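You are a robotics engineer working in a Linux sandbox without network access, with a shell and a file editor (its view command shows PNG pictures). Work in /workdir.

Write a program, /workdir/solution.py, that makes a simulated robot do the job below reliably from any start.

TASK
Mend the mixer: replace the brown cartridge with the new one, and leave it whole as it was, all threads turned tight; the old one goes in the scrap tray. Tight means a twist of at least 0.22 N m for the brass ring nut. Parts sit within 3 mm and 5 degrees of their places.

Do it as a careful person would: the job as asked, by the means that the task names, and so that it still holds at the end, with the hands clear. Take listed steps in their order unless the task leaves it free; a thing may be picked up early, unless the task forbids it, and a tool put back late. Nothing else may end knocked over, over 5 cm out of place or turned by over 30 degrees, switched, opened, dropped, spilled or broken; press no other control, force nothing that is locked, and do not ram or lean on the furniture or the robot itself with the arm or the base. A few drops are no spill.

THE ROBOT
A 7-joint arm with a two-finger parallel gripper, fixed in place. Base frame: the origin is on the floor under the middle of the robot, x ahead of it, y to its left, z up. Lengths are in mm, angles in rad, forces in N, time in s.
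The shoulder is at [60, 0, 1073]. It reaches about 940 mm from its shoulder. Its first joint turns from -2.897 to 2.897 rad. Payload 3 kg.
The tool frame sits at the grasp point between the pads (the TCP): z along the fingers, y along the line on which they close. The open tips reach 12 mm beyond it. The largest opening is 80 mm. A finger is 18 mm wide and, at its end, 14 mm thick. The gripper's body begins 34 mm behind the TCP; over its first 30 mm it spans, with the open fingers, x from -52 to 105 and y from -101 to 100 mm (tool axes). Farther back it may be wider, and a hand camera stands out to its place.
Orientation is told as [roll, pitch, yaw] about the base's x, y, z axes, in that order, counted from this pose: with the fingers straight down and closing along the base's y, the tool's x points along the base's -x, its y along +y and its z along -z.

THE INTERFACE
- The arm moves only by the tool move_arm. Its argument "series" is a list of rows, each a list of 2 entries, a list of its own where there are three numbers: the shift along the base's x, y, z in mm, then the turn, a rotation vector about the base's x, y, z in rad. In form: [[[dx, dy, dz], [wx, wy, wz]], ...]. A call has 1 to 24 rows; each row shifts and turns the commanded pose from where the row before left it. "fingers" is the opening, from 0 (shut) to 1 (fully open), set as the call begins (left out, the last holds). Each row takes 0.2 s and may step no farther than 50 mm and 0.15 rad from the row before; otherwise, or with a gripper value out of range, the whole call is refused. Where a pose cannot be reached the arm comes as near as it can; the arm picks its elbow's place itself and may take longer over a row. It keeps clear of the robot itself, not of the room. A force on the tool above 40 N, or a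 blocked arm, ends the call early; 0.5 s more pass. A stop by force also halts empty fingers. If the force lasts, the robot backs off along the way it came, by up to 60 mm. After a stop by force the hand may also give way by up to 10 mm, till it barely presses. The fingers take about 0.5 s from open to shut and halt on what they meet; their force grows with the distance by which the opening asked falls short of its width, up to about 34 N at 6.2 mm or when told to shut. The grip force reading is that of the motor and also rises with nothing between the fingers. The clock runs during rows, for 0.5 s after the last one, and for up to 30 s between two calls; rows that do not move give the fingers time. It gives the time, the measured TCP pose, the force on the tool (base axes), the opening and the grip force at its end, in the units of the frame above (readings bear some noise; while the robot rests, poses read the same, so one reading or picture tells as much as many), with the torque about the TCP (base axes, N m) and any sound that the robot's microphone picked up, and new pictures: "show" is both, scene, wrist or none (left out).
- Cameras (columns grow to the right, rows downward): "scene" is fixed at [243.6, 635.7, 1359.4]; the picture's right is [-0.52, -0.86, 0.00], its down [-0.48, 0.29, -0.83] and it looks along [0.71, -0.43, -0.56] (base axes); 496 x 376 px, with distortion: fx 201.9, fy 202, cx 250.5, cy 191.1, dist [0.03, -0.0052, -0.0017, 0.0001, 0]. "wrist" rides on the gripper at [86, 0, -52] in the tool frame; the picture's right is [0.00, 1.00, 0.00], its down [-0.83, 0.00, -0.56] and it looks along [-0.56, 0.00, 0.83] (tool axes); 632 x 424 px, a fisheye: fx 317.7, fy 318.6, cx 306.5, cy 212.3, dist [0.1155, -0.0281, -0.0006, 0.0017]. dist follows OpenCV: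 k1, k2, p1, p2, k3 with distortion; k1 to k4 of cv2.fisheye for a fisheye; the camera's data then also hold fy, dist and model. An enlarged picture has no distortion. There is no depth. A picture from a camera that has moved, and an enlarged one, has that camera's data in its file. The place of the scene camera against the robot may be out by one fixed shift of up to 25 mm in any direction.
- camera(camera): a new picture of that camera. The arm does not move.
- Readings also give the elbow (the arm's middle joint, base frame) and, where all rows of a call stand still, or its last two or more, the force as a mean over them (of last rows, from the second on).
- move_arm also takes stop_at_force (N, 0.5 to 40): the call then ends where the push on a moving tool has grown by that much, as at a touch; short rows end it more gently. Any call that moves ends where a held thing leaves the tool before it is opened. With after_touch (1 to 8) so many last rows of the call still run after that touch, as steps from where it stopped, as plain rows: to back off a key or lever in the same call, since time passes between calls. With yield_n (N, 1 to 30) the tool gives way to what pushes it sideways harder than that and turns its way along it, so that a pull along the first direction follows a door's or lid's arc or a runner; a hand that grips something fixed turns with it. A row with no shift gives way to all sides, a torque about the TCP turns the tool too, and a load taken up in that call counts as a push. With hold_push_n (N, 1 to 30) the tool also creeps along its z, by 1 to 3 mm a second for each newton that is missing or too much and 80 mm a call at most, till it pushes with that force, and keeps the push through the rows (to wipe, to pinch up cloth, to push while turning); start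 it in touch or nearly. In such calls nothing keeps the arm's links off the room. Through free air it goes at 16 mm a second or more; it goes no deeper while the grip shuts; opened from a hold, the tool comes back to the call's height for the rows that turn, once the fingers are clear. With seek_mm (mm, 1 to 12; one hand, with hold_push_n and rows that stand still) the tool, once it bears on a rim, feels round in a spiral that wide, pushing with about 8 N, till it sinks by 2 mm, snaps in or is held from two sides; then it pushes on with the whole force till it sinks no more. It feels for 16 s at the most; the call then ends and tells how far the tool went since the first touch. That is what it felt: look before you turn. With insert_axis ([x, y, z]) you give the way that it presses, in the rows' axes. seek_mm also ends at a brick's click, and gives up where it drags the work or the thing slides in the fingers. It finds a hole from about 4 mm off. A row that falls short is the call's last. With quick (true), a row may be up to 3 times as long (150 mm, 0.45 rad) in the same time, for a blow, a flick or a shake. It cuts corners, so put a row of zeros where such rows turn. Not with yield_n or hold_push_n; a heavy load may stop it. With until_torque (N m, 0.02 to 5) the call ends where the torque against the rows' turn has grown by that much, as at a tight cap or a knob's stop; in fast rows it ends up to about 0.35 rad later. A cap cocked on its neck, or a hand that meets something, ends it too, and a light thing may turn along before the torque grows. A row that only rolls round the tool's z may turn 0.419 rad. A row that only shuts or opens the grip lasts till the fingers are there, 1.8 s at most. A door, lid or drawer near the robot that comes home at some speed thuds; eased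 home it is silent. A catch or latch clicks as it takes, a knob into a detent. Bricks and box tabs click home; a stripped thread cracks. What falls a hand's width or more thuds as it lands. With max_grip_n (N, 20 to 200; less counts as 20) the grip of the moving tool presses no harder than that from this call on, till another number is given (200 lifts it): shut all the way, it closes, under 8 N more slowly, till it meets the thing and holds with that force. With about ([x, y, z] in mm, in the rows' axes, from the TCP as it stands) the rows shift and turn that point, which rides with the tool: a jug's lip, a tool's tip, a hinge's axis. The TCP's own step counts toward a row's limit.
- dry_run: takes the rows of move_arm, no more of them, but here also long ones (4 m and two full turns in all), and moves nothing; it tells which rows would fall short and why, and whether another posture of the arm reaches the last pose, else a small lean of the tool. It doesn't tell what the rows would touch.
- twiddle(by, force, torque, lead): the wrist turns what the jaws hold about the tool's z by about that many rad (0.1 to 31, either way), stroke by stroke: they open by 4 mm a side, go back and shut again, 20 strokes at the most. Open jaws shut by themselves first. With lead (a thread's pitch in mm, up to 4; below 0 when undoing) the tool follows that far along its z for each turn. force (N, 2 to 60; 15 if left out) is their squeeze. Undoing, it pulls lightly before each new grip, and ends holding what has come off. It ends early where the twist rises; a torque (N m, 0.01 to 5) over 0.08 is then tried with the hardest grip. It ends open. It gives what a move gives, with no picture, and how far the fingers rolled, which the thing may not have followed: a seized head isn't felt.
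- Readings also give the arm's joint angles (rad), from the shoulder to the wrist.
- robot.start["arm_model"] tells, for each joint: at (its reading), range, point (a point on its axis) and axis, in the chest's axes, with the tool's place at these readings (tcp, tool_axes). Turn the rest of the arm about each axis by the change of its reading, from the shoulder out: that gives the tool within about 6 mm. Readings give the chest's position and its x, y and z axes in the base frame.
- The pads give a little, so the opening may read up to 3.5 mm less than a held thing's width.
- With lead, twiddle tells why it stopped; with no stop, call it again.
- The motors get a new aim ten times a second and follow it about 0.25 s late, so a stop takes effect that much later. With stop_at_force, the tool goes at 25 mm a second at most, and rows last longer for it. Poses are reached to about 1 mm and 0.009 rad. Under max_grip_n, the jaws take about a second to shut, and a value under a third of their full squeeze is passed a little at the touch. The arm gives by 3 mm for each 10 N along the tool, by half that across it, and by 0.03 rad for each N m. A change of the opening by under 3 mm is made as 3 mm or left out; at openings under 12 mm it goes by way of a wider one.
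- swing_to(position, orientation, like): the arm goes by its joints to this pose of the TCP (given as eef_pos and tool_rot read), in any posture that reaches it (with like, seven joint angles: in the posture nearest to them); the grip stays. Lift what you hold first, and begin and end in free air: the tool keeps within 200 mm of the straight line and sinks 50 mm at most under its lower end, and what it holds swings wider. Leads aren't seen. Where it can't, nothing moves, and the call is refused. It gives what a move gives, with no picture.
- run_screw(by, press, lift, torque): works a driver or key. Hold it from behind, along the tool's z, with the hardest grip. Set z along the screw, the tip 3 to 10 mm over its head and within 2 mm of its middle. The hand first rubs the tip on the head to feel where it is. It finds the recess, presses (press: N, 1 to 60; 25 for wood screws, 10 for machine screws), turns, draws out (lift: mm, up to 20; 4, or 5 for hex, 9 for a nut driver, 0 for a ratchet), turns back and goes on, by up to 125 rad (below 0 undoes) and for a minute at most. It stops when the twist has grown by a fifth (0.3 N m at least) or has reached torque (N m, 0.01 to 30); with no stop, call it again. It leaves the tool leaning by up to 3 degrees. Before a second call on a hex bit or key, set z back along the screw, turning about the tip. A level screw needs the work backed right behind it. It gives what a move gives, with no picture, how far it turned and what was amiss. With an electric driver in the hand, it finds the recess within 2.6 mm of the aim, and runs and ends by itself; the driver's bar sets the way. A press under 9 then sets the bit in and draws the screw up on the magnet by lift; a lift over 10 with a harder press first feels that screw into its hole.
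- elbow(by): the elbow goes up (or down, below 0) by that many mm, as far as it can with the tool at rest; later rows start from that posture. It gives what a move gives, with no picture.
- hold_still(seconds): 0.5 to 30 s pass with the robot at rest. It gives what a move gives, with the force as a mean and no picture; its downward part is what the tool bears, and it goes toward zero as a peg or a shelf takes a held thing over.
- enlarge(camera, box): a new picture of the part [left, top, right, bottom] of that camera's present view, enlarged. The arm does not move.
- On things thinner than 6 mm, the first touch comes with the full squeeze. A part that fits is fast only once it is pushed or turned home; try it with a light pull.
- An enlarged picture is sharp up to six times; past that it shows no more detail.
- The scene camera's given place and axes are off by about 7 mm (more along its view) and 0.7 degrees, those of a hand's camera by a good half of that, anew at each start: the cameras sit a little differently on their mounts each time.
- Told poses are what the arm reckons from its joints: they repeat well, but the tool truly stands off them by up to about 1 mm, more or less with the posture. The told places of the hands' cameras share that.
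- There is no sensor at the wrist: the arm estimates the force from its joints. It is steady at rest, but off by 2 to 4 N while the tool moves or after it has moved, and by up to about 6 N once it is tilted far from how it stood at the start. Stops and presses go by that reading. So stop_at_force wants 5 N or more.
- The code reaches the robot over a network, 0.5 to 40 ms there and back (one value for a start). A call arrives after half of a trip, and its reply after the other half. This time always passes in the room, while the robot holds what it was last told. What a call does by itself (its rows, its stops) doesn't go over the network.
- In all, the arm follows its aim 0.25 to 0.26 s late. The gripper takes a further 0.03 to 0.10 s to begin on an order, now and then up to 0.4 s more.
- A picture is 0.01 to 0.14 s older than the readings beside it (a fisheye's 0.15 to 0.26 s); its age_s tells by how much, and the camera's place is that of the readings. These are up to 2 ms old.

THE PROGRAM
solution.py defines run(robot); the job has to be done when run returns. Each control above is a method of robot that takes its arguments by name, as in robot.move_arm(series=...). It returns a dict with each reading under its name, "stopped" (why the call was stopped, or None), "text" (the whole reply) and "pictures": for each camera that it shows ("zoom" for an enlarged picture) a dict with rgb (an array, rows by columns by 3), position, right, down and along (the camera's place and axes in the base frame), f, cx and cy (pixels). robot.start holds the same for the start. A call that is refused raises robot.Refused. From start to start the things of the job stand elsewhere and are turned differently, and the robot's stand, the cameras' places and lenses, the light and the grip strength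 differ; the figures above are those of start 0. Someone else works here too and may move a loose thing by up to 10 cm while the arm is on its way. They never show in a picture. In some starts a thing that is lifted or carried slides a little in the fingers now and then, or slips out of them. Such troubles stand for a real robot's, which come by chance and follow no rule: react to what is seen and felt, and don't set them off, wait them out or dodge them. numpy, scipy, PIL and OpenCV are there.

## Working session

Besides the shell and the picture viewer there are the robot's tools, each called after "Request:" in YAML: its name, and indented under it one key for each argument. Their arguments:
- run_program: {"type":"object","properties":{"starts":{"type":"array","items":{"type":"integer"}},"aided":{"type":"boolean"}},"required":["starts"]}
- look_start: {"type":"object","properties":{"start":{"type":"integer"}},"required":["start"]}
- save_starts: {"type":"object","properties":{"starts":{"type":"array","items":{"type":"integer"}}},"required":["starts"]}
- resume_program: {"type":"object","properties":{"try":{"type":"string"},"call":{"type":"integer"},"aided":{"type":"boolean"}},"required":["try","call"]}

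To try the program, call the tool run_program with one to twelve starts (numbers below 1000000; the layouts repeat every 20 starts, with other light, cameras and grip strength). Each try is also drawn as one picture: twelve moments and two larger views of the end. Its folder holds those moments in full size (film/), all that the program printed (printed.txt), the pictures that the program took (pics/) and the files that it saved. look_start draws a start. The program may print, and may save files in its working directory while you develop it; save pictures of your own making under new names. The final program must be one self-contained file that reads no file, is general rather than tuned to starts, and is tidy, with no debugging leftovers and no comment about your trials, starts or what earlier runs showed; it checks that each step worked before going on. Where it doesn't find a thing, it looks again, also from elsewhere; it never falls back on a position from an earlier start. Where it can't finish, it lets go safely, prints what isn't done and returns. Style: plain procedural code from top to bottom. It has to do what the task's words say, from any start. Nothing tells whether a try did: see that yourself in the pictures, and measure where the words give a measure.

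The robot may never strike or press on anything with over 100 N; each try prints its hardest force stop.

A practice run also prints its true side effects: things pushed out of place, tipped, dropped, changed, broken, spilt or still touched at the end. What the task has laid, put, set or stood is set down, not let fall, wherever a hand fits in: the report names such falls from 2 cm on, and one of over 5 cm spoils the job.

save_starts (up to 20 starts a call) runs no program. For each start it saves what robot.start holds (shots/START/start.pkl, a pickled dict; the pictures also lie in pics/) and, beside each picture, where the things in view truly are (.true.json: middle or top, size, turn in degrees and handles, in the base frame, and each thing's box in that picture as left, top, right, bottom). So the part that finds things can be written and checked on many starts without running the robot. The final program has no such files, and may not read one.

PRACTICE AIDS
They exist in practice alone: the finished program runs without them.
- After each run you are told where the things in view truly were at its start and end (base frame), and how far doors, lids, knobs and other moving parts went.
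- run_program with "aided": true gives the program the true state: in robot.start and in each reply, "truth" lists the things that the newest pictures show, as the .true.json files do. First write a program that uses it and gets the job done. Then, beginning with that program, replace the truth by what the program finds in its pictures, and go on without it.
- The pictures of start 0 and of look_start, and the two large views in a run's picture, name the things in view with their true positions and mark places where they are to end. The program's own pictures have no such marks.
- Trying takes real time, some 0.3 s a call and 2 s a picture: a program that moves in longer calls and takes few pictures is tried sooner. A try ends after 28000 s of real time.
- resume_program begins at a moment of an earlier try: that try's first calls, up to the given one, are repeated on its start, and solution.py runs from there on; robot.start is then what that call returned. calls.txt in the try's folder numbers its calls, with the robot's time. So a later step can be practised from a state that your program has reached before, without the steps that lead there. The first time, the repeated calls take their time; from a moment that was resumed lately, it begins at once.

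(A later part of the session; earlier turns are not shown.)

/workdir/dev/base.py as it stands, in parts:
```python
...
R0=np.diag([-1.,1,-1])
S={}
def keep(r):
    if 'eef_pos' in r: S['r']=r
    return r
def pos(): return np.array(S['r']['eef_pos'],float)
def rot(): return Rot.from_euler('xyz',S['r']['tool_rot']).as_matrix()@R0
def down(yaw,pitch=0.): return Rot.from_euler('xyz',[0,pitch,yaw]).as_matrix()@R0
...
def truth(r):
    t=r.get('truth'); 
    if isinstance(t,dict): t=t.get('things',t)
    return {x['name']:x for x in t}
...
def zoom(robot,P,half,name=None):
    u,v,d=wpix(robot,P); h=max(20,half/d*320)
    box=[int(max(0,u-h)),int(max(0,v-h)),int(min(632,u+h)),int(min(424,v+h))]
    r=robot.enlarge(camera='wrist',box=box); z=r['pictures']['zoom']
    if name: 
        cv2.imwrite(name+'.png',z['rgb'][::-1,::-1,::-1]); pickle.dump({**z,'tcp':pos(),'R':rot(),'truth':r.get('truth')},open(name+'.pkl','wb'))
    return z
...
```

```bash
cd /workdir; P=runs/017_start10; grep -v "mean force" $P/printed.txt | cut -c1-170| head -32
```

```text
open t 448.2 p [627.2, -149.7, 833.4] rot [0.0, -0.002, 0.494] F [0.0, -1.5, 0.7] T [0.32, 0.12, 0.05] o 79.9 0.0 stop None q7 -0.648
a t 454.2 p [510.3, -49.6, 754.1] rot [0.003, -0.002, 1.395] F [0.3, 0.7, -0.3] T [0.06, 0.09, -0.09] o 79.9 0.0 stop None q7 -1.26
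grip t 455.7 p [510.3, -49.6, 754.1] rot [0.003, -0.002, 1.395] F [0.4, 0.6, -0.3] T [0.06, 0.1, -0.08] o 33.0 41.8 stop None q7 -1.26
lift t 457.0 p [508.7, -49.8, 910.2] rot [-0.005, 0.007, 1.405] F [0.5, -0.6, -0.6] T [0.14, 0.1, 0.04] o 33.0 42.1 stop None q7 -1.508
carry t 459.7 p [628.8, -150.4, 910.5] rot [0.005, -0.009, 0.0] F [-0.4, -0.5, 0.5] T [0.19, 0.13, -0.06] o 33.0 42.1 stop None q7 -0.216
       red limit ring [627.0, -150.0, 856.0] -170.0 1 [850.0, 861.0]
       brass ring nut [627.0, -150.0, 824.0] -38.0 0 [816.0, 832.0]
down t 463.8 p [627.0, -149.9, 845.8] rot [0.0, 0.009, -0.007] F [0.5, 1.5, 0.4] T [-0.02, 0.12, 0.03] o 33.0 41.9 stop stopped in row 12: the force on the tool changed b
       red limit ring [627.0, -150.0, 837.0] -170.0 0 [832.0, 842.0]
open t 465.1 p [627.1, -149.9, 845.8] rot [0.0, 0.009, -0.007] F [0.6, 1.6, 0.3] T [-0.03, 0.12, 0.02] o 79.6 0.1 stop None q7 -0.182
a t 470.9 p [524.5, -263.3, 768.0] rot [0.054, -0.018, -1.304] F [4.1, -1.1, 33.2] T [0.67, -2.63, -0.03] o 79.6 0.0 stop None q7 0.672
grip t 472.2 p [524.5, -263.5, 768.4] rot [0.049, -0.019, -1.302] F [4.0, -2.3, 34.2] T [0.7, -2.5, -0.03] o 51.3 42.3 stop None q7 0.675
lift t 473.5 p [513.0, -256.0, 891.4] rot [-0.098, 0.035, -1.298] F [-0.2, -0.6, -0.5] T [0.14, 0.06, 0.01] o 51.3 42.1 stop None q7 0.799
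carry t 476.0 p [627.3, -149.4, 910.5] rot [0.0, -0.004, -0.007] F [-1.0, 0.2, -0.8] T [0.24, -0.03, 0.05] o 51.0 39.9 stop None q7 -0.211
       chrome dome [623.0, -151.0, 857.0] -21.0 3 [840.0, 874.0]
down t 478.7 p [627.2, -150.5, 861.4] rot [0.002, 0.003, 0.005] F [0.3, 0.0, 2.3] T [0.17, 0.2, 0.07] o 51.0 40.0 stop stopped in row 8: the force on the tool changed by 
       chrome dome [623.0, -151.0, 849.0] -21.0 3 [832.0, 866.0]
press t 479.6 p [627.3, -150.7, 861.3] rot [0.005, 0.002, 0.007] F [-0.3, -0.1, 5.2] T [0.23, 0.16, 0.07] o 51.0 40.2 stop None q7 -0.22
press t 480.5 p [627.4, -150.8, 861.3] rot [0.007, 0.0, 0.009] F [-1.9, 0.3, 9.3] T [0.32, 0.17, 0.12] o 51.0 39.7 stop None q7 -0.223
press t 481.4 p [627.4, -150.8, 861.2] rot [0.009, -0.003, 0.009] F [-1.2, 0.8, 12.8] T [0.45, 0.14, 0.12] o 51.0 40.1 stop None q7 -0.229
press t 482.3 p [627.6, -151.1, 860.4] rot [0.011, -0.003, 0.009] F [-4.2, 0.4, 16.6] T [0.51, 0.16, 0.16] o 51.0 39.9 stop None q7 -0.23
press t 483.2 p [627.6, -151.6, 859.3] rot [0.011, -0.005, 0.009] F [-2.2, -0.9, 16.5] T [0.46, 0.23, 0.15] o 51.0 39.4 stop None q7 -0.23
press t 484.1 p [627.5, -151.7, 858.8] rot [0.007, -0.003, 0.009] F [-6.3, -0.2, 20.7] T [0.41, 0.27, 0.16] o 51.0 39.9 stop None q7 -0.227
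press t 485.0 p [627.6, -151.8, 858.5] rot [0.009, -0.003, 0.009] F [-7.4, -0.1, 23.2] T [0.43, 0.26, 0.17] o 51.0 39.9 stop None q7 -0.227
press t 485.9 p [627.7, -152.2, 857.6] rot [0.012, -0.005, 0.009] F [-8.3, 0.0, 27.0] T [0.58, 0.21, 0.21] o 51.0 39.4 stop None q7 -0.234
       chrome dome [624.0, -152.0, 847.0] -21.0 2 [830.0, 863.0]
open t 488.0 p [628.2, -152.1, 857.6] rot [0.014, -0.005, 0.009] F [0.6, 0.2, 0.8] T [0.12, 0.13, 0.07] o 79.9 0.1 stop None q7 -0.236
a t 493.6 p [641.9, -20.9, 759.7] rot [0.002, 0.0, 0.005] F [0.3, 0.1, -0.1] T [0.16, 0.08, 0.01] o 79.9 0.1 stop None q7 0.061
grip t 495.1 p [641.6, -20.7, 759.3] rot [0.002, 0.0, 0.005] F [0.2, 0.1, 0.5] T [0.12, 0.06, 0.01] o 40.5 42.0 stop None q7 0.061
lift t 496.4 p [640.0, -20.6, 910.4] rot [-0.002, 0.004, -0.004] F [-0.4, -0.3, 0.1] T [0.12, -0.01, -0.12] o 40.5 41.1 stop None q7 0.019
carry t 497.6 p [626.9, -150.7, 909.8] rot [-0.003, -0.002, -0.004] F [-0.4, -0.2, -0.8] T [0.26, 0.1, -0.08] o 40.5 42.1 stop None q7 -0.225
       chrome lever [599.0, -150.0, 889.0] -90.0 1 [873.0, 905.0]
```

```bash
cd /workdir
python3 -c "
import pickle,numpy as np
from scipy.spatial.transform import Rotation as Rot
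for i in range(20):
    s=pickle.load(open(f'shots/{i}/start.pkl','rb')); c=s['pictures']['wrist']
    R=Rot.from_euler('xyz',s['tool_rot']).as_matrix()@np.diag([-1.,1,-1])
    print(i,np.round(R.T@(c['position']-s['eef_pos']),1),np.round(R.T@c['along'],3),c['f'],c['cx'],c['cy'],c['dist'],c['age_s'],s['pictures']['scene']['f'])
"
cat >> dev/base.py <<'EOF'
def init_cmd(): S['cp']=pos(); S['cR']=rot()
def go(robot,p,R,still=2,**kw):
    d=np.array(p,float)-S['cp']; w=Rot.from_matrix(R@S['cR'].T).as_rotvec()
    n=int(max(1,np.ceil(np.linalg.norm(d)/45),np.ceil(np.linalg.norm(w)/.14)))
    rows=[[list(d/n),list(w/n)]]*n+[[Z,Z]]*still
    while rows:
        k={a:b for a,b in kw.items() if a!='show' or len(rows)<=24}
        r=keep(robot.move_arm(series=rows[:24],**k)); rows=rows[24:]
        if r['stopped']: print('STOP',r['stopped'])
    S['cp']=np.array(p,float); S['cR']=R
    return r
def err(): return np.round(pos()-S['cp'],2), np.round(Rot.from_matrix(rot()@S['cR'].T).as_rotvec(),4)
EOF
cat dev/base.py > solution.py; cat >> solution.py <<'EOF'
def run(robot):
    keep(robot.start); init_cmd()
    T=truth(robot.start); M=np.array(T['chrome dome']['centre']); M[2]=0; y=np.radians(T['chrome dome']['yaw']+90)
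    b=np.array([np.cos(y),np.sin(y),0]); l=np.array([-b[1],b[0],0])
    for i,(f,s) in enumerate([(-130,0),(-130,200),(-130,-200)]):
        r=go(robot,M+f*b+s*l+[0,0,1040],down(y,0.25),show='wrist'); pickle.dump({**r['pictures']['wrist'],'tcp':pos(),'R':rot(),'truth':r['truth']},open(f'survey{i}.pkl','wb'))
    V=[(0,0,0,0,1000),(0,0,0,0,925),(-1.3,0,0,0,925),(-.65,0,0,0,960),(.65,0,0,0,960),(1.3,0,0,0,925),(0,.35,0,50,925),(0,-.3,0,-40,925),(0,0,.35,0,925),(0,0,-.35,0,925),(0,0,0,0,925)]
    for i,(dy,pi,ro,f,z) in enumerate(V):
        R=Rot.from_euler('xyz',[ro,pi,y+dy]).as_matrix()@R0
        r=go(robot,M+[0,0,z]+(f*b if pi<0 else 0*b),R); print(i,*err(),r['joint angles'])
        zoom(robot,M+[0,0,815],85,f'cal{i}')
    for k in range(3):
        r=go(robot,M+[0,0,915+5*k],down(y),still=0); print('a',*err())
        for j in range(3):
            r=go(robot,S['cp'],S['cR'],still=1); print('  ',*err())
EOF
```

```text
0 [ 86.6  -0.  -52.6] [-0.561  0.     0.828] 317.7 306.5 212.3 [ 0.1155 -0.0281 -0.0006  0.0017] 0.219 201.9
1 [ 86.1  -0.  -52.4] [-0.561 -0.001  0.828] 317.7 306.5 212.3 [ 0.1155 -0.0281 -0.0006  0.0017] 0.197 218.5
2 [ 86.5   0.1 -52.8] [-0.562 -0.001  0.827] 317.7 306.5 212.3 [ 0.1155 -0.0281 -0.0006  0.0017] 0.252 243.5
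3 [ 86.3   0.4 -53.1] [-0.563  0.     0.827] 317.7 306.5 212.3 [ 0.1155 -0.0281 -0.0006  0.0017] 0.184 233.7
4 [ 86.8   0.1 -52.9] [-0.564  0.     0.826] 317.7 306.5 212.3 [ 0.1155 -0.0281 -0.0006  0.0017] 0.247 250.6
5 [ 86.5  -0.4 -53.1] [-0.561  0.     0.828] 317.7 306.5 212.3 [ 0.1155 -0.0281 -0.0006  0.0017] 0.24 183.4
6 [ 86.3   0.2 -52.7] [-0.562  0.002  0.827] 317.7 306.5 212.3 [ 0.1155 -0.0281 -0.0006  0.0017] 0.162 203.0
7 [ 86.3   0.2 -53.1] [-0.561  0.     0.828] 317.7 306.5 212.3 [ 0.1155 -0.0281 -0.0006  0.0017] 0.226 188.0
8 [ 86.6   0.3 -52.5] [-0.562  0.001  0.827] 317.7 306.5 212.3 [ 0.1155 -0.0281 -0.0006  0.0017] 0.2 249.6
9 [ 86.1  -0.5 -52.7] [-0.563  0.     0.826] 317.7 306.5 212.3 [ 0.1155 -0.0281 -0.0006  0.0017] 0.16 248.3
10 [ 86.5   0.  -52.8] [-0.564 -0.     0.826] 317.7 306.5 212.3 [ 0.1155 -0.0281 -0.0006  0.0017] 0.172 208.6
11 [ 86.8   0.1 -52.8] [-0.562 -0.     0.827] 317.7 306.5 212.3 [ 0.1155 -0.0281 -0.0006  0.0017] 0.191 183.4
12 [ 86.1  -0.4 -52.7] [-0.563  0.001  0.826] 317.7 306.5 212.3 [ 0.1155 -0.0281 -0.0006  0.0017] 0.175 201.9
13 [ 86.7   0.1 -53. ] [-0.564  0.001  0.826] 317.7 306.5 212.3 [ 0.1155 -0.0281 -0.0006  0.0017] 0.228 241.5
14 [ 86.3   0.1 -52.6] [-0.564  0.001  0.826] 317.7 306.5 212.3 [ 0.1155 -0.0281 -0.0006  0.0017] 0.198 227.2
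15 [ 86.7   0.3 -53. ] [-0.563  0.003  0.827] 317.7 306.5 212.3 [ 0.1155 -0.0281 -0.0006  0.0017] 0.233 257.0
16 [ 86.6   0.4 -52.8] [-0.562  0.001  0.827] 317.7 306.5 212.3 [ 0.1155 -0.0281 -0.0006  0.0017] 0.179 216.2
17 [ 86.2   0.3 -52.8] [-0.562  0.001  0.827] 317.7 306.5 212.3 [ 0.1155 -0.0281 -0.0006  0.0017] 0.191 228.5
18 [ 86.2  -0.1 -52.8] [-0.563  0.     0.827] 317.7 306.5 212.3 [ 0.1155 -0.0281 -0.0006  0.0017] 0.204 189.6
19 [ 86.   -0.1 -52.6] [-0.563  0.001  0.827] 317.7 306.5 212.3 [ 0.1155 -0.0281 -0.0006  0.0017] 0.222 190.5
```

Request:
run_program:
  starts: [10,14,16,4]
  aided: true

```text
start 10: the program ran to its end; ended at 40 s after 37 calls; force stops 0; side effects: none; picture: runs/018_start10/film.png
truly, at the start (base frame, mm): cartridge middle [472.0, 125.0, 774.0], turned -96.0 degrees; chrome dome middle [627.0, -150.0, 830.0], turned -90.0 degrees; chrome lever middle [599.0, -150.0, 864.0], turned -90.0 degrees; scrap tray top [611.0, -376.0, 744.0], turned -85.0 degrees
truly, at the end (base frame, mm): cartridge middle [472.0, 125.0, 774.0], turned -96.0 degrees; chrome dome middle [627.0, -150.0, 830.0], turned -90.0 degrees; chrome lever middle [599.0, -150.0, 864.0], turned -90.0 degrees; scrap tray top [611.0, -376.0, 744.0], turned -85.0 degrees; tap leaflet middle [873.0, -243.0, 873.0], turned -83.0 degrees; scrap tray middle [611.0, -376.0, 753.0], turned -85.0 degrees
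0 [ 0.3  0.6 -0.3] [0.002 0.001 0.003] [-0.129, 0.192, -0.134, 2.014, 0.035, 0.941, -0.284]
1 [-0.1  0.  -0.1] [0.004 0.001 0.003] [-0.136, 0.304, -0.127, 2.072, 0.058, 0.773, -0.302]
2 [ 0.3  0.5 -0.1] [ 0.0025 -0.0014 -0.004 ] [0.033, 0.314, -0.302, 2.072, 0.134, 0.773, 0.955]
3 [ 0.1  0.7 -0.2] [ 0.0016 -0.0012 -0.003 ] [-0.038, 0.25, -0.227, 2.053, 0.077, 0.846, 0.344]
4 [ 0.3  0.6 -0.5] [-0.0018  0.0024 -0.002 ] [-0.176, 0.246, -0.084, 2.049, 0.024, 0.848, -0.922]
5 [ 0.7  0.4 -0.5] [-0.0014  0.0025 -0.    ] [-0.255, 0.302, -0.003, 2.072, 0.0, 0.77, -1.557]
6 [ 0.6  0.7 -0.6] [-0.0019 -0.001  -0.0013] [-0.065, 0.482, -0.194, 1.752, 0.003, 1.255, -0.251]
7 [ 0.1  0.2 -0.1] [-0.0019 -0.002   0.0014] [-0.147, 0.141, -0.115, 2.416, 0.307, 0.305, -0.539]
8 [-0.2  0.9  0.1] [-0.001 -0.004 -0.005] [-0.257, 0.356, -0.087, 1.972, 0.44, 0.977, -0.614]
9 [ 0.4  0.8 -0.6] [ 0.003 -0.009  0.   ] [0.112, 0.3, -0.318, 2.124, -0.391, 0.693, 0.11]
10 [-0.2  0.5 -0.2] [-0.005 -0.006  0.002] [-0.087, 0.302, -0.175, 2.079, 0.072, 0.761, -0.307]
a [ 0.   0.6 -0.6] [-0.005 -0.006  0.002]
   [ 0.   0.5 -0.4] [-0.005 -0.006  0.002]
   [ 0.   0.6 -0.4] [-0.005 -0.006  0.003]
   [ 0.   0.6 -0.4] [-0.005 -0.006  0.003]
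a [ 0.   0.5 -0.3] [-0.005 -0.006  0.003]
   [ 0.   0.5 -0.4] [-0.005 -0.006  0.003]
   [-0.1  0.5 -0.4] [-0.005 -0.006  0.003]
   [-0.1  0.5 -0.4] [-0.005 -0.006  0.002]
a [-0.2  0.5 -0.4] [-0.005 -0.006  0.003]
   [-0.2  0.5 -0.7] [-0.005 -0.006  0.003]
   [-0.2  0.5 -0.7] [-0.005 -0.006  0.003]
   [-0.2  0.5 -0.7] [-0.005 -0.006  0.003]

start 14: the program ran to its end; ended at 41 s after 37 calls; force stops 0; side effects: none; picture: runs/018_start14/film.png
truly, at the start (base frame, mm): cartridge middle [469.0, 107.0, 774.0], turned 127.0 degrees; chrome dome middle [514.0, 231.0, 830.0], turned -45.0 degrees; chrome lever middle [494.0, 211.0, 864.0], turned -45.0 degrees; scrap tray top [649.0, 123.0, 744.0], turned -43.0 degrees
truly, at the end (base frame, mm): cartridge middle [469.0, 107.0, 774.0], turned 127.0 degrees; chrome dome middle [514.0, 231.0, 830.0], turned -45.0 degrees; chrome lever middle [494.0, 211.0, 864.0], turned -45.0 degrees; scrap tray top [649.0, 123.0, 744.0], turned -43.0 degrees; scrap tray middle [649.0, 123.0, 753.0], turned -43.0 degrees; tap leaflet middle [691.0, 417.0, 873.0], turned -26.0 degrees
0 [-0.1 -0.1 -0.1] [ 0.0035 -0.0007 -0.0014] [0.529, -0.026, -0.059, 2.299, 0.0, 0.867, -0.314]
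1 [0.1 0.3 0.4] [ 0.0035 -0.0007 -0.0014] [0.522, 0.106, -0.052, 2.356, 0.012, 0.679, -0.323]
2 [0.  0.6 0.7] [ 0.0013 -0.0019  0.0016] [0.583, 0.106, -0.112, 2.354, 0.019, 0.681, 0.97]
3 [ 0.  -0.1  0.1] [ 0.0042 -0.0014  0.0026] [0.548, 0.038, -0.077, 2.335, 0.009, 0.764, 0.326]
4 [-0.2  0.4  0.1] [ 0.0027 -0.0024  0.0006] [0.504, 0.038, -0.033, 2.334, 0.003, 0.766, -0.967]
5 [0.1 0.4 0.2] [ 0.0025  0.0037 -0.0014] [0.471, 0.106, 0.0, 2.353, 0.005, 0.682, -1.618]
6 [0.1 0.3 0.1] [ 0.0035 -0.0008  0.0029] [0.579, 0.262, -0.08, 2.08, -0.082, 1.136, -0.243]
7 [-0.42 -0.12  0.4 ] [ 0.0028 -0.0028  0.0016] [0.55, -0.045, -0.082, 2.66, 0.367, 0.255, -0.661]
8 [0.3 0.  0.4] [0.0028 0.0028 0.0016] [0.492, 0.173, -0.112, 2.239, 0.436, 0.923, -0.705]
9 [0.2 0.1 0.4] [ 0.0007  0.0007 -0.0004] [0.703, 0.096, -0.175, 2.393, -0.557, 0.641, 0.194]
10 [-0.3  0.6  0.3] [-0.0014  0.0014  0.0056] [0.599, 0.106, -0.126, 2.353, 0.019, 0.684, -0.332]
a [ 0.5 -0.1  0.1] [-0.0028 -0.      0.0056]
   [ 0.4 -0.1  0.2] [-0.0028 -0.      0.0056]
   [ 0.4 -0.1  0.2] [-0.0028 -0.      0.0056]
   [ 0.4 -0.1  0.2] [-0.0028 -0.      0.0056]
a [-0.1  0.   0.3] [-0.0028 -0.      0.0056]
   [0.  0.1 0.1] [-0.0028 -0.      0.0056]
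   [0.  0.1 0.1] [-0.0028 -0.      0.0056]
   [0.  0.1 0.1] [-0.0028 -0.      0.0056]
a [-0.1  0.1  0.4] [-0.0028 -0.      0.0056]
   [-0.1  0.   0.2] [-0.0028 -0.      0.0056]
   [-0.1  0.   0.2] [-0.0028 -0.      0.0056]
   [-0.1  0.   0.2] [-0.0028 -0.      0.0056]

start 16: the program ran to its end; ended at 41 s after 37 calls; force stops 0; side effects: none; picture: runs/018_start16/film.png
truly, at the start (base frame, mm): cartridge middle [564.0, 455.0, 774.0], turned 92.0 degrees; chrome dome middle [691.0, 337.0, 830.0], turned -45.0 degrees; chrome lever middle [671.0, 318.0, 864.0], turned -45.0 degrees; scrap tray top [801.0, 202.0, 744.0], turned -35.0 degrees
truly, at the end (base frame, mm): cartridge middle [564.0, 455.0, 774.0], turned 92.0 degrees; chrome dome middle [691.0, 337.0, 830.0], turned -45.0 degrees; chrome lever middle [671.0, 318.0, 864.0], turned -45.0 degrees; scrap tray top [801.0, 202.0, 744.0], turned -35.0 degrees; scrap tray middle [801.0, 202.0, 753.0], turned -35.0 degrees; tap leaflet middle [908.0, 453.0, 873.0], turned -31.0 degrees
0 [-0.2  0.6 -0.2] [-0.0014  0.0014  0.0006] [0.496, 0.588, -0.005, 1.407, 0.003, 1.148, -0.295]
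1 [0.1 0.7 0. ] [-0.0014  0.0014  0.0006] [0.492, 0.668, 0.0, 1.473, 0.0, 1.004, -0.293]
2 [ 0.3  0.8 -0.5] [-0.0037 -0.0025  0.0046] [0.684, 0.682, -0.248, 1.475, 0.18, 1.005, 0.906]
3 [-0.2  0.3 -0.3] [-0.002  -0.0003  0.0006] [0.595, 0.628, -0.134, 1.452, 0.089, 1.068, 0.307]
4 [-0.3  0.7 -0.4] [ 0.0023  0.0017 -0.0014] [0.415, 0.627, 0.098, 1.454, -0.063, 1.065, -0.909]
5 [ 0.   0.5 -0.8] [-0.0032  0.0016  0.0006] [0.33, 0.681, 0.208, 1.47, -0.155, 1.012, -1.51]
6 [ 0.1  0.  -0.6] [-0.0048 -0.0005 -0.002 ] [0.539, 0.991, -0.042, 0.866, -0.061, 1.625, -0.265]
7 [ 0.18  0.68 -0.2 ] [ 0.0001 -0.0028 -0.002 ] [0.443, 0.45, 0.028, 1.936, 0.176, 0.475, -0.464]
8 [-0.3  0.5 -0.6] [ 0.0021 -0.0007 -0.0004] [0.335, 0.757, 0.108, 1.323, 0.272, 1.204, -0.482]
9 [ 0.2  0.4 -0.1] [-0.0007 -0.0007  0.0016] [0.712, 0.641, -0.194, 1.573, -0.297, 0.878, -0.042]
10 [-0.3  0.5 -0.5] [ 0.0028 -0.0028  0.0036] [0.504, 0.665, -0.017, 1.482, 0.014, 0.993, -0.305]
a [-0.1  0.6 -0.3] [ 0.0014 -0.0042  0.0036]
   [-0.2  0.5 -0.3] [ 0.0028 -0.0028  0.0036]
   [-0.2  0.5 -0.3] [ 0.0028 -0.0028  0.0036]
   [-0.2  0.5 -0.3] [ 0.0028 -0.0028  0.0036]
a [-0.4  0.6 -0.4] [ 0.0028 -0.0028  0.0036]
   [-0.3  0.6 -0.4] [ 0.0028 -0.0028  0.0036]
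   [-0.3  0.6 -0.4] [ 0.0028 -0.0028  0.0036]
   [-0.3  0.6 -0.4] [ 0.0028 -0.0028  0.0036]
a [-0.3  0.4 -0.5] [ 0.0014 -0.0042  0.0036]
   [-0.4  0.4 -0.6] [ 0.0028 -0.0028  0.0036]
   [-0.4  0.3 -0.6] [ 0.0028 -0.0028  0.0036]
   [-0.4  0.4 -0.6] [ 0.0028 -0.0028  0.0036]

start 4: the program ran to its end; ended at 42 s after 37 calls; force stops 0; side effects: none; picture: runs/018_start4/film.png
truly, at the start (base frame, mm): cartridge middle [355.0, 514.0, 774.0], turned 137.0 degrees; chrome dome middle [549.0, 408.0, 830.0], turned -45.0 degrees; chrome lever middle [530.0, 388.0, 864.0], turned -45.0 degrees; scrap tray top [592.0, 220.0, 744.0], turned -59.0 degrees
truly, at the end (base frame, mm): cartridge middle [355.0, 514.0, 774.0], turned 137.0 degrees; chrome dome middle [549.0, 408.0, 830.0], turned -45.0 degrees; chrome lever middle [530.0, 388.0, 864.0], turned -45.0 degrees; scrap tray top [592.0, 220.0, 744.0], turned -59.0 degrees; tap leaflet middle [763.0, 459.0, 873.0], turned -54.0 degrees; scrap tray middle [592.0, 220.0, 753.0], turned -59.0 degrees
0 [-0.4  0.4 -0.4] [ 0.0014 -0.0014 -0.0014] [1.093, 0.363, -0.44, 1.808, 0.18, 1.009, -0.202]
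1 [ 0.   0.2 -0.2] [ 0.0014 -0.0014 -0.0014] [1.084, 0.469, -0.426, 1.861, 0.25, 0.862, -0.246]
2 [ 0.1  0.  -0.2] [-0.004   0.0011  0.0016] [1.272, 0.527, -0.641, 1.848, 0.391, 0.897, 0.963]
3 [-0.1  0.1 -0.1] [-0.0046 -0.0036 -0.0024] [1.183, 0.438, -0.539, 1.84, 0.265, 0.939, 0.394]
4 [ 0.1  0.5 -0.2] [-0.004   0.0005 -0.0004] [0.997, 0.403, -0.33, 1.84, 0.157, 0.927, -0.838]
5 [-0.3  0.3  0.1] [ 0.0008  0.0027 -0.0044] [0.915, 0.443, -0.239, 1.862, 0.14, 0.853, -1.475]
6 [ 0.   0.2 -0.3] [-0.0027 -0.0013 -0.0004] [1.045, 0.686, -0.445, 1.477, 0.229, 1.393, -0.223]
7 [-0.42 -0.02 -0.5 ] [ 0.0028 -0.0001 -0.0008] [1.119, 0.279, -0.41, 2.248, 0.365, 0.354, -0.368]
8 [-0.7  0.1 -0.5] [-0.0021 -0.0021  0.0016] [0.904, 0.49, -0.325, 1.798, 0.588, 1.026, -0.525]
9 [ 0.2  0.2 -0.6] [-0.     -0.0042 -0.0034] [1.34, 0.527, -0.63, 1.883, -0.072, 0.817, 0.047]
10 [-0.3  0.7  0.1] [ 0.0049 -0.005  -0.0014] [1.103, 0.471, -0.445, 1.866, 0.262, 0.857, -0.255]
a [ 0.4 -0.2 -0.2] [ 0.0049 -0.005  -0.0014]
   [ 0.2  0.  -0.1] [ 0.0049 -0.005  -0.0014]
   [ 0.2  0.  -0.1] [ 0.0049 -0.005  -0.0014]
   [ 0.2  0.  -0.1] [ 0.0049 -0.005  -0.0014]
a [ 0.1  0.  -0.6] [ 0.0035 -0.0035 -0.0014]
   [ 0.2  0.  -0.3] [ 0.0049 -0.005  -0.0024]
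   [ 0.2  0.  -0.3] [ 0.0049 -0.005  -0.0024]
   [ 0.2  0.  -0.3] [ 0.0049 -0.005  -0.0024]
a [-0.1  0.  -0.4] [ 0.0035 -0.0035 -0.0024]
   [ 0.   0.  -0.5] [ 0.0049 -0.005  -0.0014]
   [ 0.   0.  -0.5] [ 0.0049 -0.005  -0.0014]
   [ 0.   0.  -0.5] [ 0.0049 -0.005  -0.0014]
```

```bash
cd /workdir; python3 - <<'EOF'
import pickle,cv2,numpy as np
rows=[]
for s in (10,14,16,4):
    rows.append(np.hstack([cv2.resize(pickle.load(open(f'runs/018_start{s}/cal{i}.pkl','rb'))['rgb'][::-1,::-1],(316,316),interpolation=cv2.INTER_AREA) for i in (0,1,2,4,6,8)]))
cv2.imwrite('pics/m.png',np.vstack(rows)[:,:,::-1])
rows=[]
for s in (10,14,16,4):
    rows.append(np.hstack([cv2.resize(pickle.load(open(f'runs/018_start{s}/survey{i}.pkl','rb'))['rgb'][::-1,::-1],(474,318),interpolation=cv2.INTER_AREA) for i in (1,0,2)]))
cv2.imwrite('pics/m2.png',np.vstack(rows)[:,:,::-1])
print([pickle.load(open(f'runs/018_start10/cal{i}.pkl','rb'))['rgb'].shape for i in range(11)])
EOF
```

```text
[(632, 632, 3), (632, 632, 3), (632, 632, 3), (632, 632, 3), (632, 632, 3), (632, 632, 3), (632, 632, 3), (632, 632, 3), (632, 632, 3), (632, 632, 3), (632, 632, 3)]
```

View /workdir/pics/m.png

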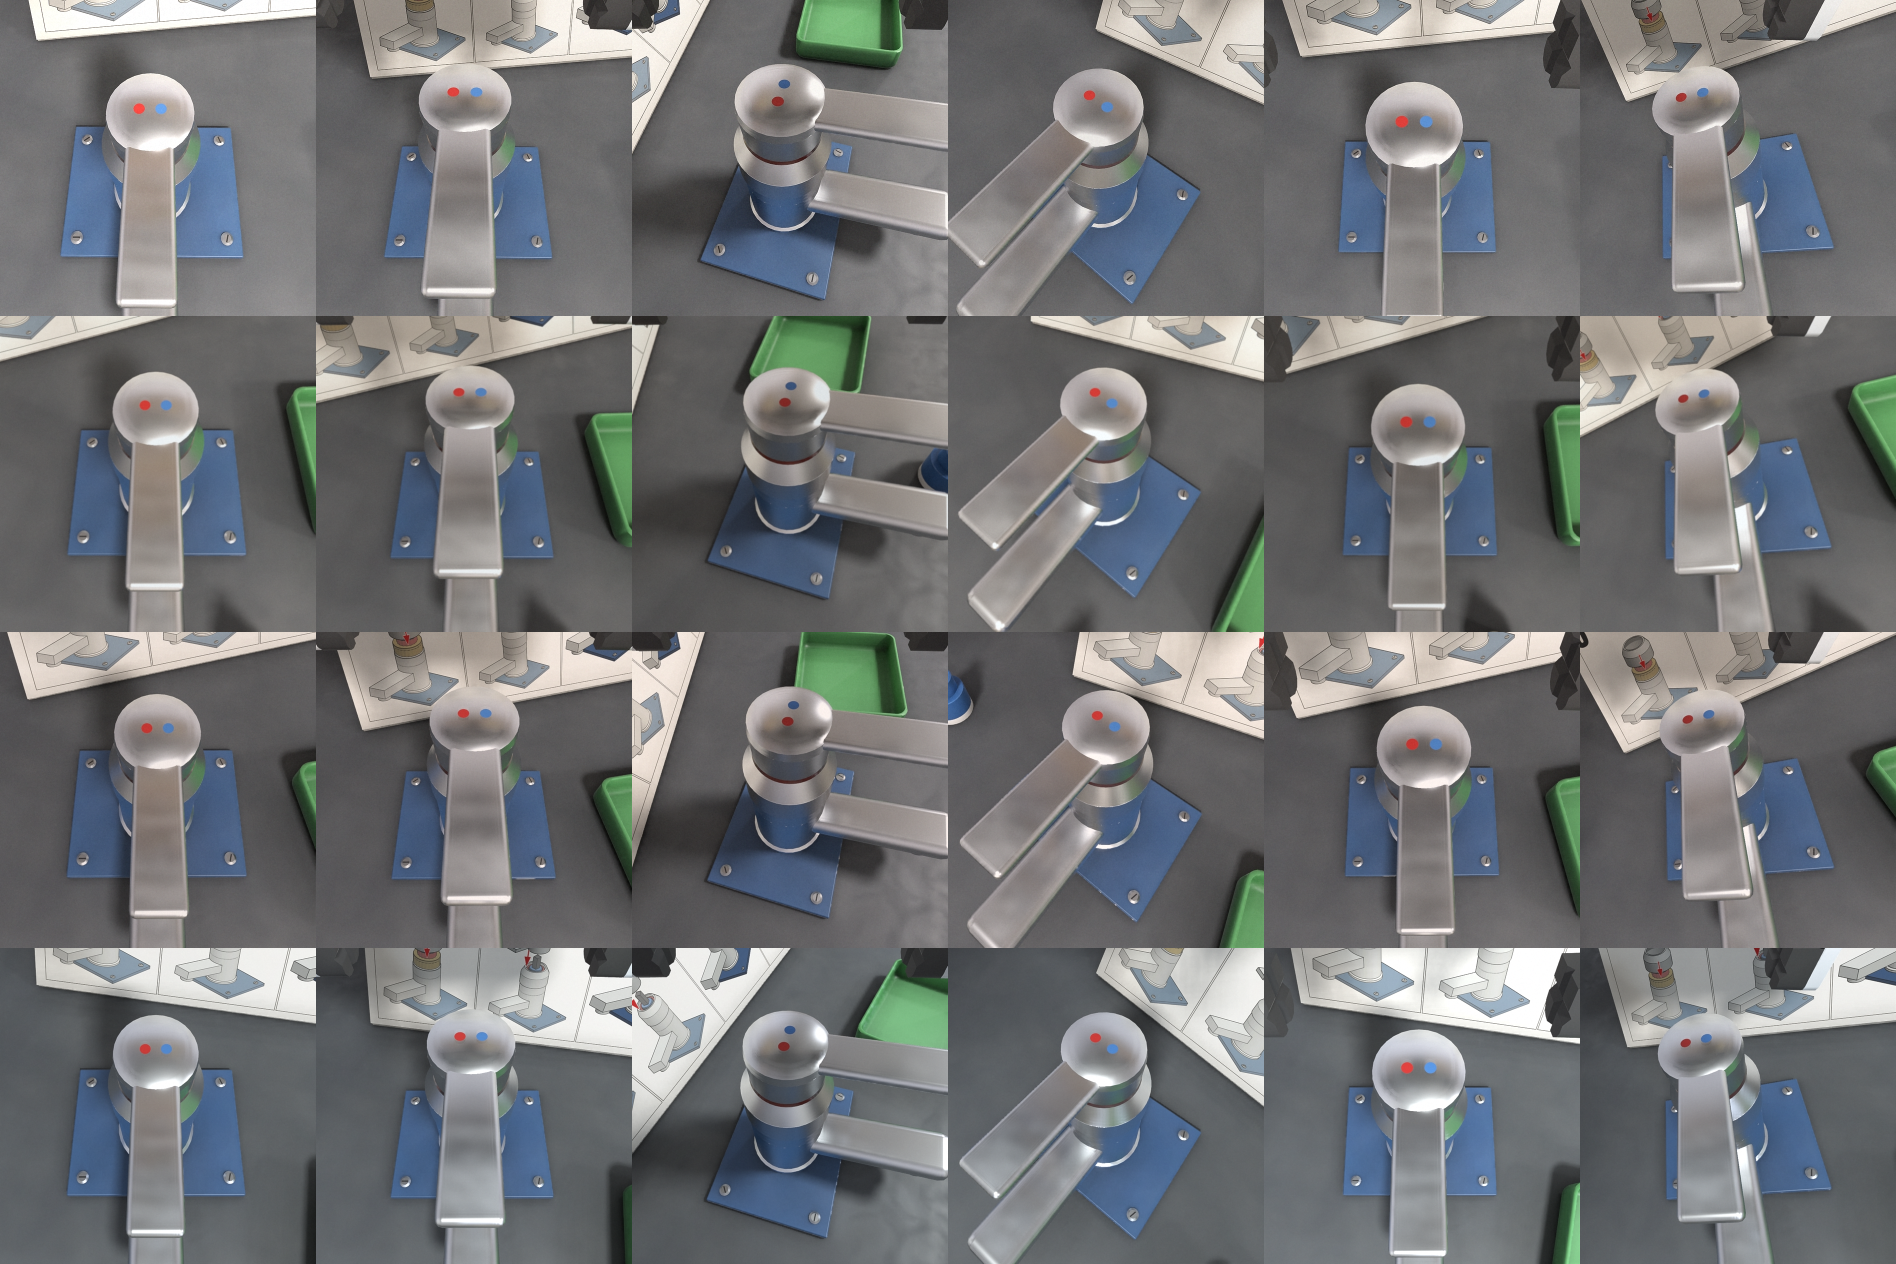

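View /workdir/pics/m2.png

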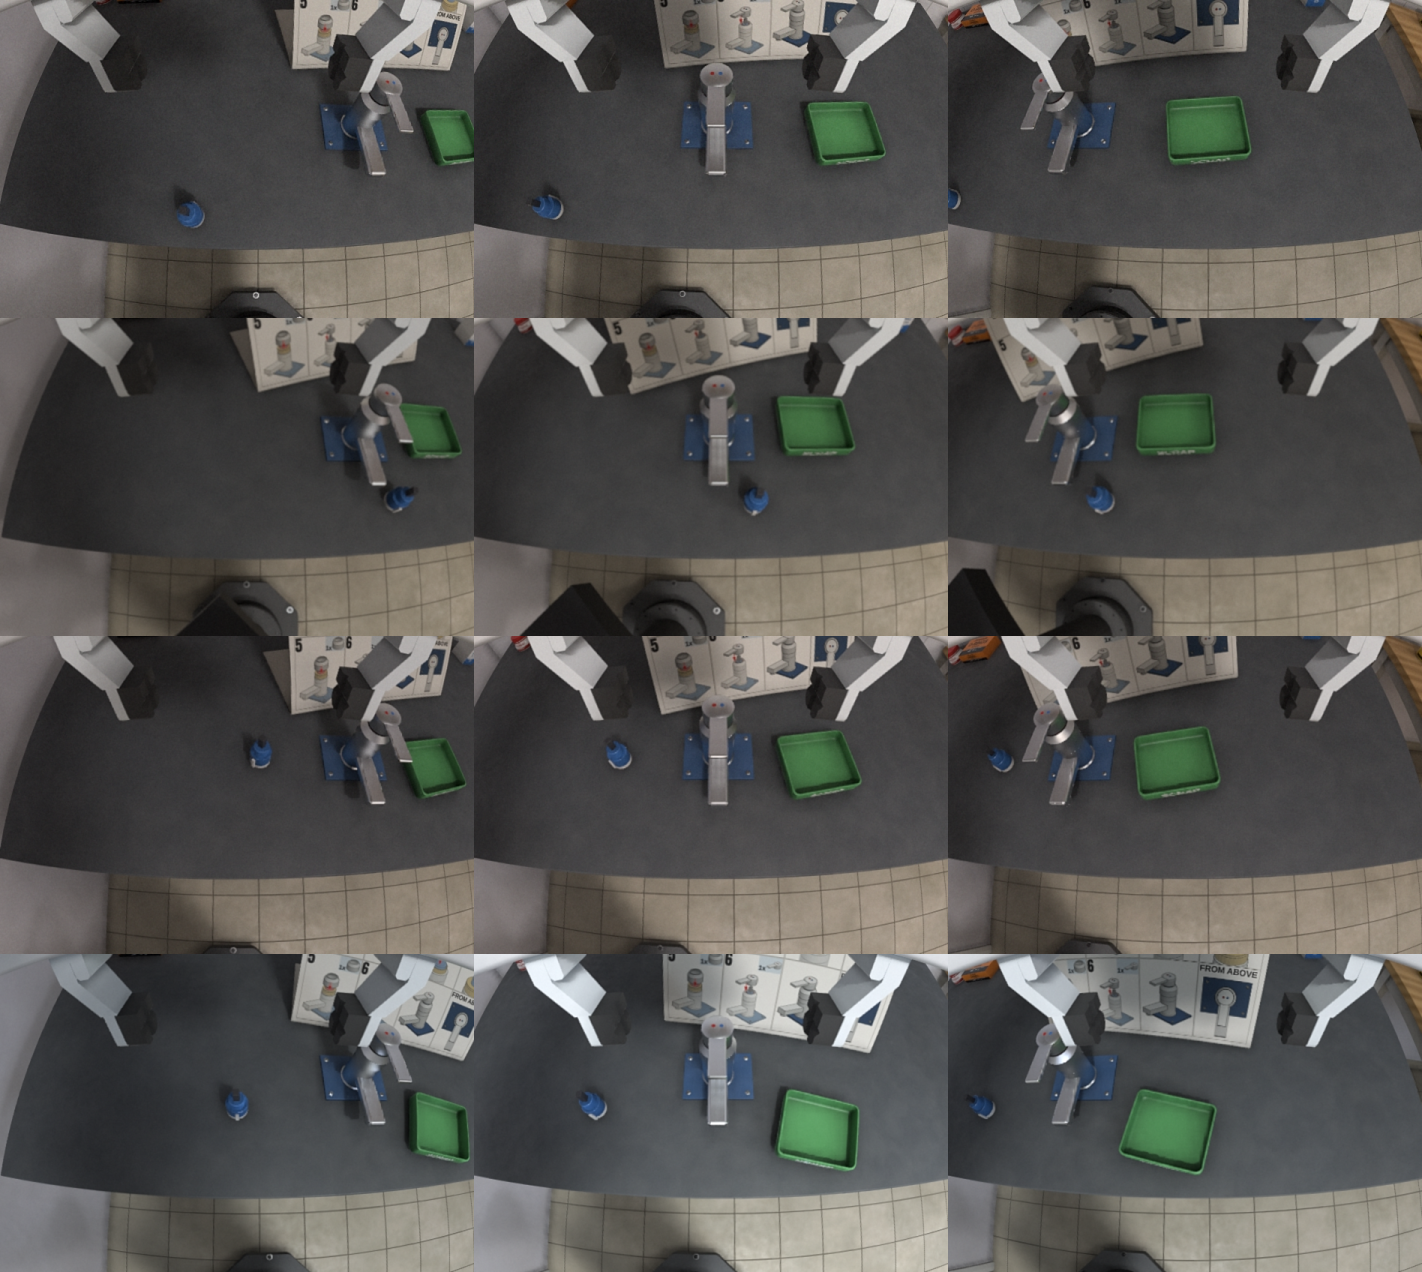

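```bash
cd /workdir; cat > dev/ba0.py <<'EOF'
import pickle,cv2,numpy as np
from scipy.spatial.transform import Rotation as Rot
from scipy.optimize import least_squares
from scipy import ndimage as ndi
def cam(p,d=np.zeros(6)):
    R=np.array([p['right'],p['down'],p['along']]).T
    return np.array(p['position'])+R@d[:3], R@Rot.from_rotvec(d[3:]).as_matrix()
def proj(p,P,d=np.zeros(6)):
    o,R=cam(p,d); q=(np.atleast_2d(P)-o)@R
    return np.c_[p['cx']+p['f']*q[:,0]/q[:,2],p['cy']+p['f']*q[:,1]/q[:,2]],q[:,2]
def feats(p,pts,d):
    im=cv2.GaussianBlur(p['rgb'].astype(np.float32),(0,0),1); s=im.sum(2)+30
    red=(im[...,0]-im[...,1])/s; blue=(im[...,2]-im[...,0])/s
    uv,z=proj(p,pts,d); out=[]
    for k,(u,zz) in enumerate(zip(uv,z)):
        if k==0: m=red>0.15
        elif k==1: m=blue>0.12
        else:
            b=blue>0.1; m=ndi.binary_fill_holes(b)&~b
        n,lab,st,c=cv2.connectedComponentsWithStats(m.astype(np.uint8))
        sc=p['f']/zz; best=None
        for j in range(1,n):
            dia=max(st[j,2],st[j,3])/sc; dist=np.linalg.norm(c[j]-u)/sc
            if 4<dia<10 and dist<9 and st[j,4]>0.65*st[j,2]*st[j,3] and (best is None or dist<best[0]): best=(dist,c[j],dia)
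        if best: out.append((k,best[1],best[2]))
    return out
if __name__=='__main__':
  for s,M,y in ((10,(627,-150),0),(14,(514,231),45),(16,(691,337),45),(4,(549,408),45)):
    P=[pickle.load(open(f'runs/018_start{s}/cal{i}.pkl','rb')) for i in range(11)]
    Rm=Rot.from_euler('z',y,degrees=True).as_matrix()
    loc=np.array([[0,5.5,139],[0,-5.5,139],[32,42,5],[32,-42,5],[-32,42,5],[-32,-42,5.]])
    pts=loc@Rm.T+[*M,740]; d=np.zeros(6)
    for it in range(2):
        obs=[(i,k,uv,dia) for i,p in enumerate(P) for k,uv,dia in feats(p,pts,d)]
        def res(x):
            Q=x[6:].reshape(-1,3); r=[]
            for i,k,uv,_ in obs:
                u,z=proj(P[i],Q[k],x[:6]); r+=list((u[0]-uv)*z[0]/P[i]['f'])
            return np.array(r)
        o=least_squares(res,np.r_[d,pts.ravel()],loss='soft_l1',f_scale=.3); d=o.x[:6]; pts=o.x[6:].reshape(-1,3)
    print(s,len(obs),'d',np.round(d[:3],2),np.round(np.degrees(d[3:]),2),'rms',np.std(o.fun).round(3),'dia',np.round([np.median([a[3] for a in obs if a[1]==k]) for k in range(6)],2))
    print(np.round((pts-[*M,740])@Rm,2).tolist())
    r=o.fun.reshape(-1,2)
    print([np.round(np.mean([a for a,b in zip(r,obs) if b[0]==i],0),2).tolist() for i in range(11)])
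    np.save(f'runs/018_start{s}/d.npy',d)
EOF
python3 dev/ba0.py
```

```text
10 44 d [-3.31  2.36  5.71] [-0.17  0.13 -0.29] rms 0.119 dia [5.21 5.02  nan 8.59 8.86 9.15]
[[0.33, 5.61, 135.16], [0.32, -4.4, 135.2], [42.24, 62.74, 22.76], [34.65, -49.77, 5.89], [-33.7, 50.44, 6.18], [-33.58, -49.74, 5.66]]
[[-0.15, 0.01], [0.04, -0.15], [-0.04, -0.04], [-0.12, 0.02], [-0.03, -0.06], [0.01, -0.03], [0.1, 0.07], [-0.1, 0.02], [-0.01, -0.0], [-0.11, 0.16], [0.31, 0.04]]
14 41 d [-1.03 -4.43 -0.28] [0.43 0.32 0.1 ] rms 0.12 dia [5.12 4.93 8.32  nan 9.37 9.19]
[[0.12, 5.91, 134.93], [0.1, -4.13, 135.02], [34.26, 51.04, 6.06], [40.09, -42.21, -29.68], [-34.08, 51.12, 6.05], [-34.11, -49.07, 6.01]]
[[0.21, -0.02], [0.07, 0.14], [0.04, -0.04], [0.0, 0.02], [0.09, 0.04], [0.01, 0.0], [0.02, 0.04], [-0.17, 0.08], [-0.16, -0.22], [-0.11, -0.21], [-0.12, 0.04]]
16 52 d [ 0.58 -3.1   1.19] [-0.23 -0.1  -0.15] rms 0.2 dia [5.14 4.9  9.46 8.71 8.79 8.97]
[[0.0, 5.23, 135.52], [0.03, -4.8, 135.57], [33.96, 50.26, 7.56], [34.21, -49.37, 7.85], [-34.13, 49.97, 7.14], [-33.56, -49.75, 7.28]]
[[0.0, 0.17], [-0.19, 0.14], [-0.1, -0.07], [0.01, -0.26], [-0.18, -0.06], [0.21, -0.17], [0.39, -0.0], [0.02, 0.03], [0.03, -0.39], [0.13, 0.31], [-0.19, 0.07]]
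4 48 d [-1.06  1.27  0.02] [ 0.12  0.23 -0.18] rms 0.16 dia [5.01 5.07  nan 8.35 8.67 8.88]
[[0.77, 5.77, 135.35], [0.8, -4.2, 135.37], [-8907.11, -5430.28, -6819.6], [35.16, -49.15, 6.69], [-32.92, 50.81, 6.07], [-32.73, -49.27, 6.18]]
[[0.22, 0.07], [-0.11, -0.1], [0.02, 0.09], [-0.01, -0.01], [-0.17, -0.26], [0.02, 0.18], [0.0, 0.11], [-0.05, -0.03], [0.29, 0.09], [0.12, 0.06], [-0.22, -0.29]]
numpy/_core/fromnumeric.py:3860: RuntimeWarning: Mean of empty slice.
  return _methods._mean(a, axis=axis, dtype=dtype,
numpy/_core/_methods.py:144: RuntimeWarning: invalid value encountered in scalar divide
  ret = ret.dtype.type(ret / rcount)
```

```bash
cd /workdir; cat > dev/rz.py <<'EOF'
import pickle,cv2,numpy as np,sys
sys.path.insert(0,'dev')
from ba0 import *
d=np.load('runs/018_start10/d.npy')
def rz(f,C,z0,z1,rmax=28,arc=100):
    p=pickle.load(open(f,'rb')); im=cv2.GaussianBlur(p['rgb'].astype(np.float32),(0,0),1.0)
    gx=cv2.Sobel(im,cv2.CV_32F,1,0)/8; gy=cv2.Sobel(im,cv2.CV_32F,0,1)/8
    o,R=cam(p,d); az=np.arctan2(*(o[:2]-C)[::-1])
    a=az+np.radians(np.linspace(-arc,arc,60)); rs=np.arange(8,rmax,.1); zs=np.arange(z0,z1,.1)
    sc=np.zeros((len(zs),len(rs)))
    for i,z in enumerate(zs):
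        P=np.stack([C[0]+rs[:,None]*np.cos(a),C[1]+rs[:,None]*np.sin(a),z+0*rs[:,None]*a],-1)
        u=proj(p,P.reshape(-1,3),d)[0].reshape(len(rs),-1,2).astype(np.float32)
        t=np.gradient(u,axis=1); t/=np.linalg.norm(t,axis=2,keepdims=True)
        g=cv2.remap(gx,u[...,0],u[...,1],1)*t[...,1:]-cv2.remap(gy,u[...,0],u[...,1],1)*t[...,:1]
        sc[i]=np.sqrt(np.linalg.norm(g,axis=2)).mean(1)**2
    mx=(sc==ndi.maximum_filter(sc,size=(17,7)))
    L=sorted([(sc[i,j],rs[j],zs[i]) for i,j in zip(*np.nonzero(mx))],reverse=True)[:11]
    print(f,[(round(float(r),1),round(float(z)-740,1),int(s)) for s,r,z in L])
M=np.array([627.35,-149.6])
rz('runs/006_start10/stem.pkl',M,810,850)
rz('runs/007_start10/ring.pkl',M,810,850)
rz('runs/007_start10/nut.pkl',M,810,850)
rz('runs/011_start10/old.pkl',M,810,850)
rz('runs/012_start10/bore.pkl',M,805,835)
rz('runs/018_start10/cal2.pkl',M,810,880)
rz('runs/018_start10/cal1.pkl',M,860,880,arc=180)
for i in range(4): rz(f'runs/004_start10/cart{i}.pkl',np.array([472.3,125.3]),738,792,20)
EOF
python3 dev/rz.py
```

```text
runs/006_start10/stem.pkl [(17.1, 105.8, 23), (13.1, 105.2, 21), (12.0, 101.2, 17), (12.5, 102.3, 17), (11.8, 103.4, 16), (9.1, 95.4, 14), (14.7, 108.6, 14), (15.7, 102.6, 13), (11.6, 94.6, 13), (13.4, 97.9, 13), (8.8, 89.1, 12)]
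runs/007_start10/ring.pkl [(24.8, 75.7, 37), (24.6, 73.8, 35), (24.1, 74.2, 34), (13.0, 103.0, 30), (12.9, 104.7, 25), (12.1, 103.6, 25), (24.1, 94.0, 23), (23.6, 91.5, 23), (11.9, 100.6, 21), (10.4, 98.0, 18), (15.0, 108.1, 15)]
runs/007_start10/nut.pkl [(23.9, 72.9, 26), (25.2, 76.8, 24), (11.6, 92.4, 20), (23.1, 91.3, 16), (24.3, 94.4, 14), (8.6, 86.6, 14), (13.4, 105.4, 12), (11.7, 99.3, 11), (13.8, 95.4, 11), (13.3, 94.5, 10), (20.5, 85.5, 10)]
runs/011_start10/old.pkl [(24.8, 74.3, 30), (17.9, 89.1, 23), (20.7, 86.3, 20), (17.3, 88.2, 19), (17.0, 83.3, 17), (17.5, 83.4, 17), (19.5, 84.0, 17), (19.0, 82.8, 16), (18.4, 85.8, 15), (16.2, 80.5, 15), (17.2, 79.1, 15)]
runs/012_start10/bore.pkl [(24.9, 73.4, 29), (24.8, 74.8, 27), (20.4, 84.9, 20), (20.5, 83.5, 17), (21.5, 65.0, 10), (22.1, 66.3, 10), (19.2, 82.3, 10), (18.8, 79.8, 9), (20.8, 65.1, 7), (18.7, 84.7, 7), (17.8, 82.9, 7)]
runs/018_start10/cal2.pkl [(20.5, 105.9, 33), (26.7, 94.6, 28), (20.6, 132.1, 20), (18.9, 102.3, 19), (18.3, 100.9, 19), (20.2, 109.0, 15), (17.4, 126.3, 14), (13.7, 91.0, 13), (14.5, 92.7, 13), (12.1, 87.8, 12), (8.0, 79.0, 12)]
runs/018_start10/cal1.pkl [(20.4, 132.3, 32), (19.5, 134.1, 15), (18.1, 135.6, 9), (13.5, 124.2, 6), (11.2, 120.5, 6), (21.5, 137.3, 6), (12.2, 126.1, 5), (16.1, 120.8, 5), (22.2, 138.7, 5), (22.8, 139.4, 5), (20.0, 139.6, 5)]
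runs/004_start10/cart0.pkl [(16.0, -2.0, 10), (19.7, 11.5, 9), (19.7, 4.6, 9), (15.7, 4.2, 8), (19.3, 31.2, 5), (19.0, 6.1, 5), (16.1, 29.3, 4), (8.0, 47.2, 4), (17.6, 0.1, 4), (14.7, 23.9, 4), (14.3, 46.8, 3)]
runs/004_start10/cart1.pkl [(16.3, -2.0, 17), (19.2, 3.9, 15), (19.2, 10.9, 14), (16.1, 4.7, 13), (16.5, 28.1, 8), (18.5, 32.2, 7), (15.5, 25.4, 6), (18.8, 30.7, 6), (9.6, 12.9, 5), (10.6, 15.1, 5), (9.0, 11.7, 5)]
runs/004_start10/cart2.pkl [(18.6, 5.1, 21), (19.3, 13.9, 21), (19.2, 6.9, 20), (16.1, -0.1, 16), (16.2, 7.3, 14), (16.4, 29.7, 9), (18.0, 33.4, 9), (18.4, 32.2, 8), (11.3, 45.3, 8), (14.4, 24.9, 8), (10.8, 44.0, 7)]
runs/004_start10/cart3.pkl [(18.2, 6.3, 11), (18.2, 13.2, 10), (16.2, 1.6, 9), (18.0, 33.5, 6), (16.1, 8.5, 6), (16.8, 10.0, 5), (13.1, 48.6, 4), (17.6, -0.9, 4), (16.3, 30.9, 4), (11.4, 46.8, 4), (12.3, -0.4, 4)]
```

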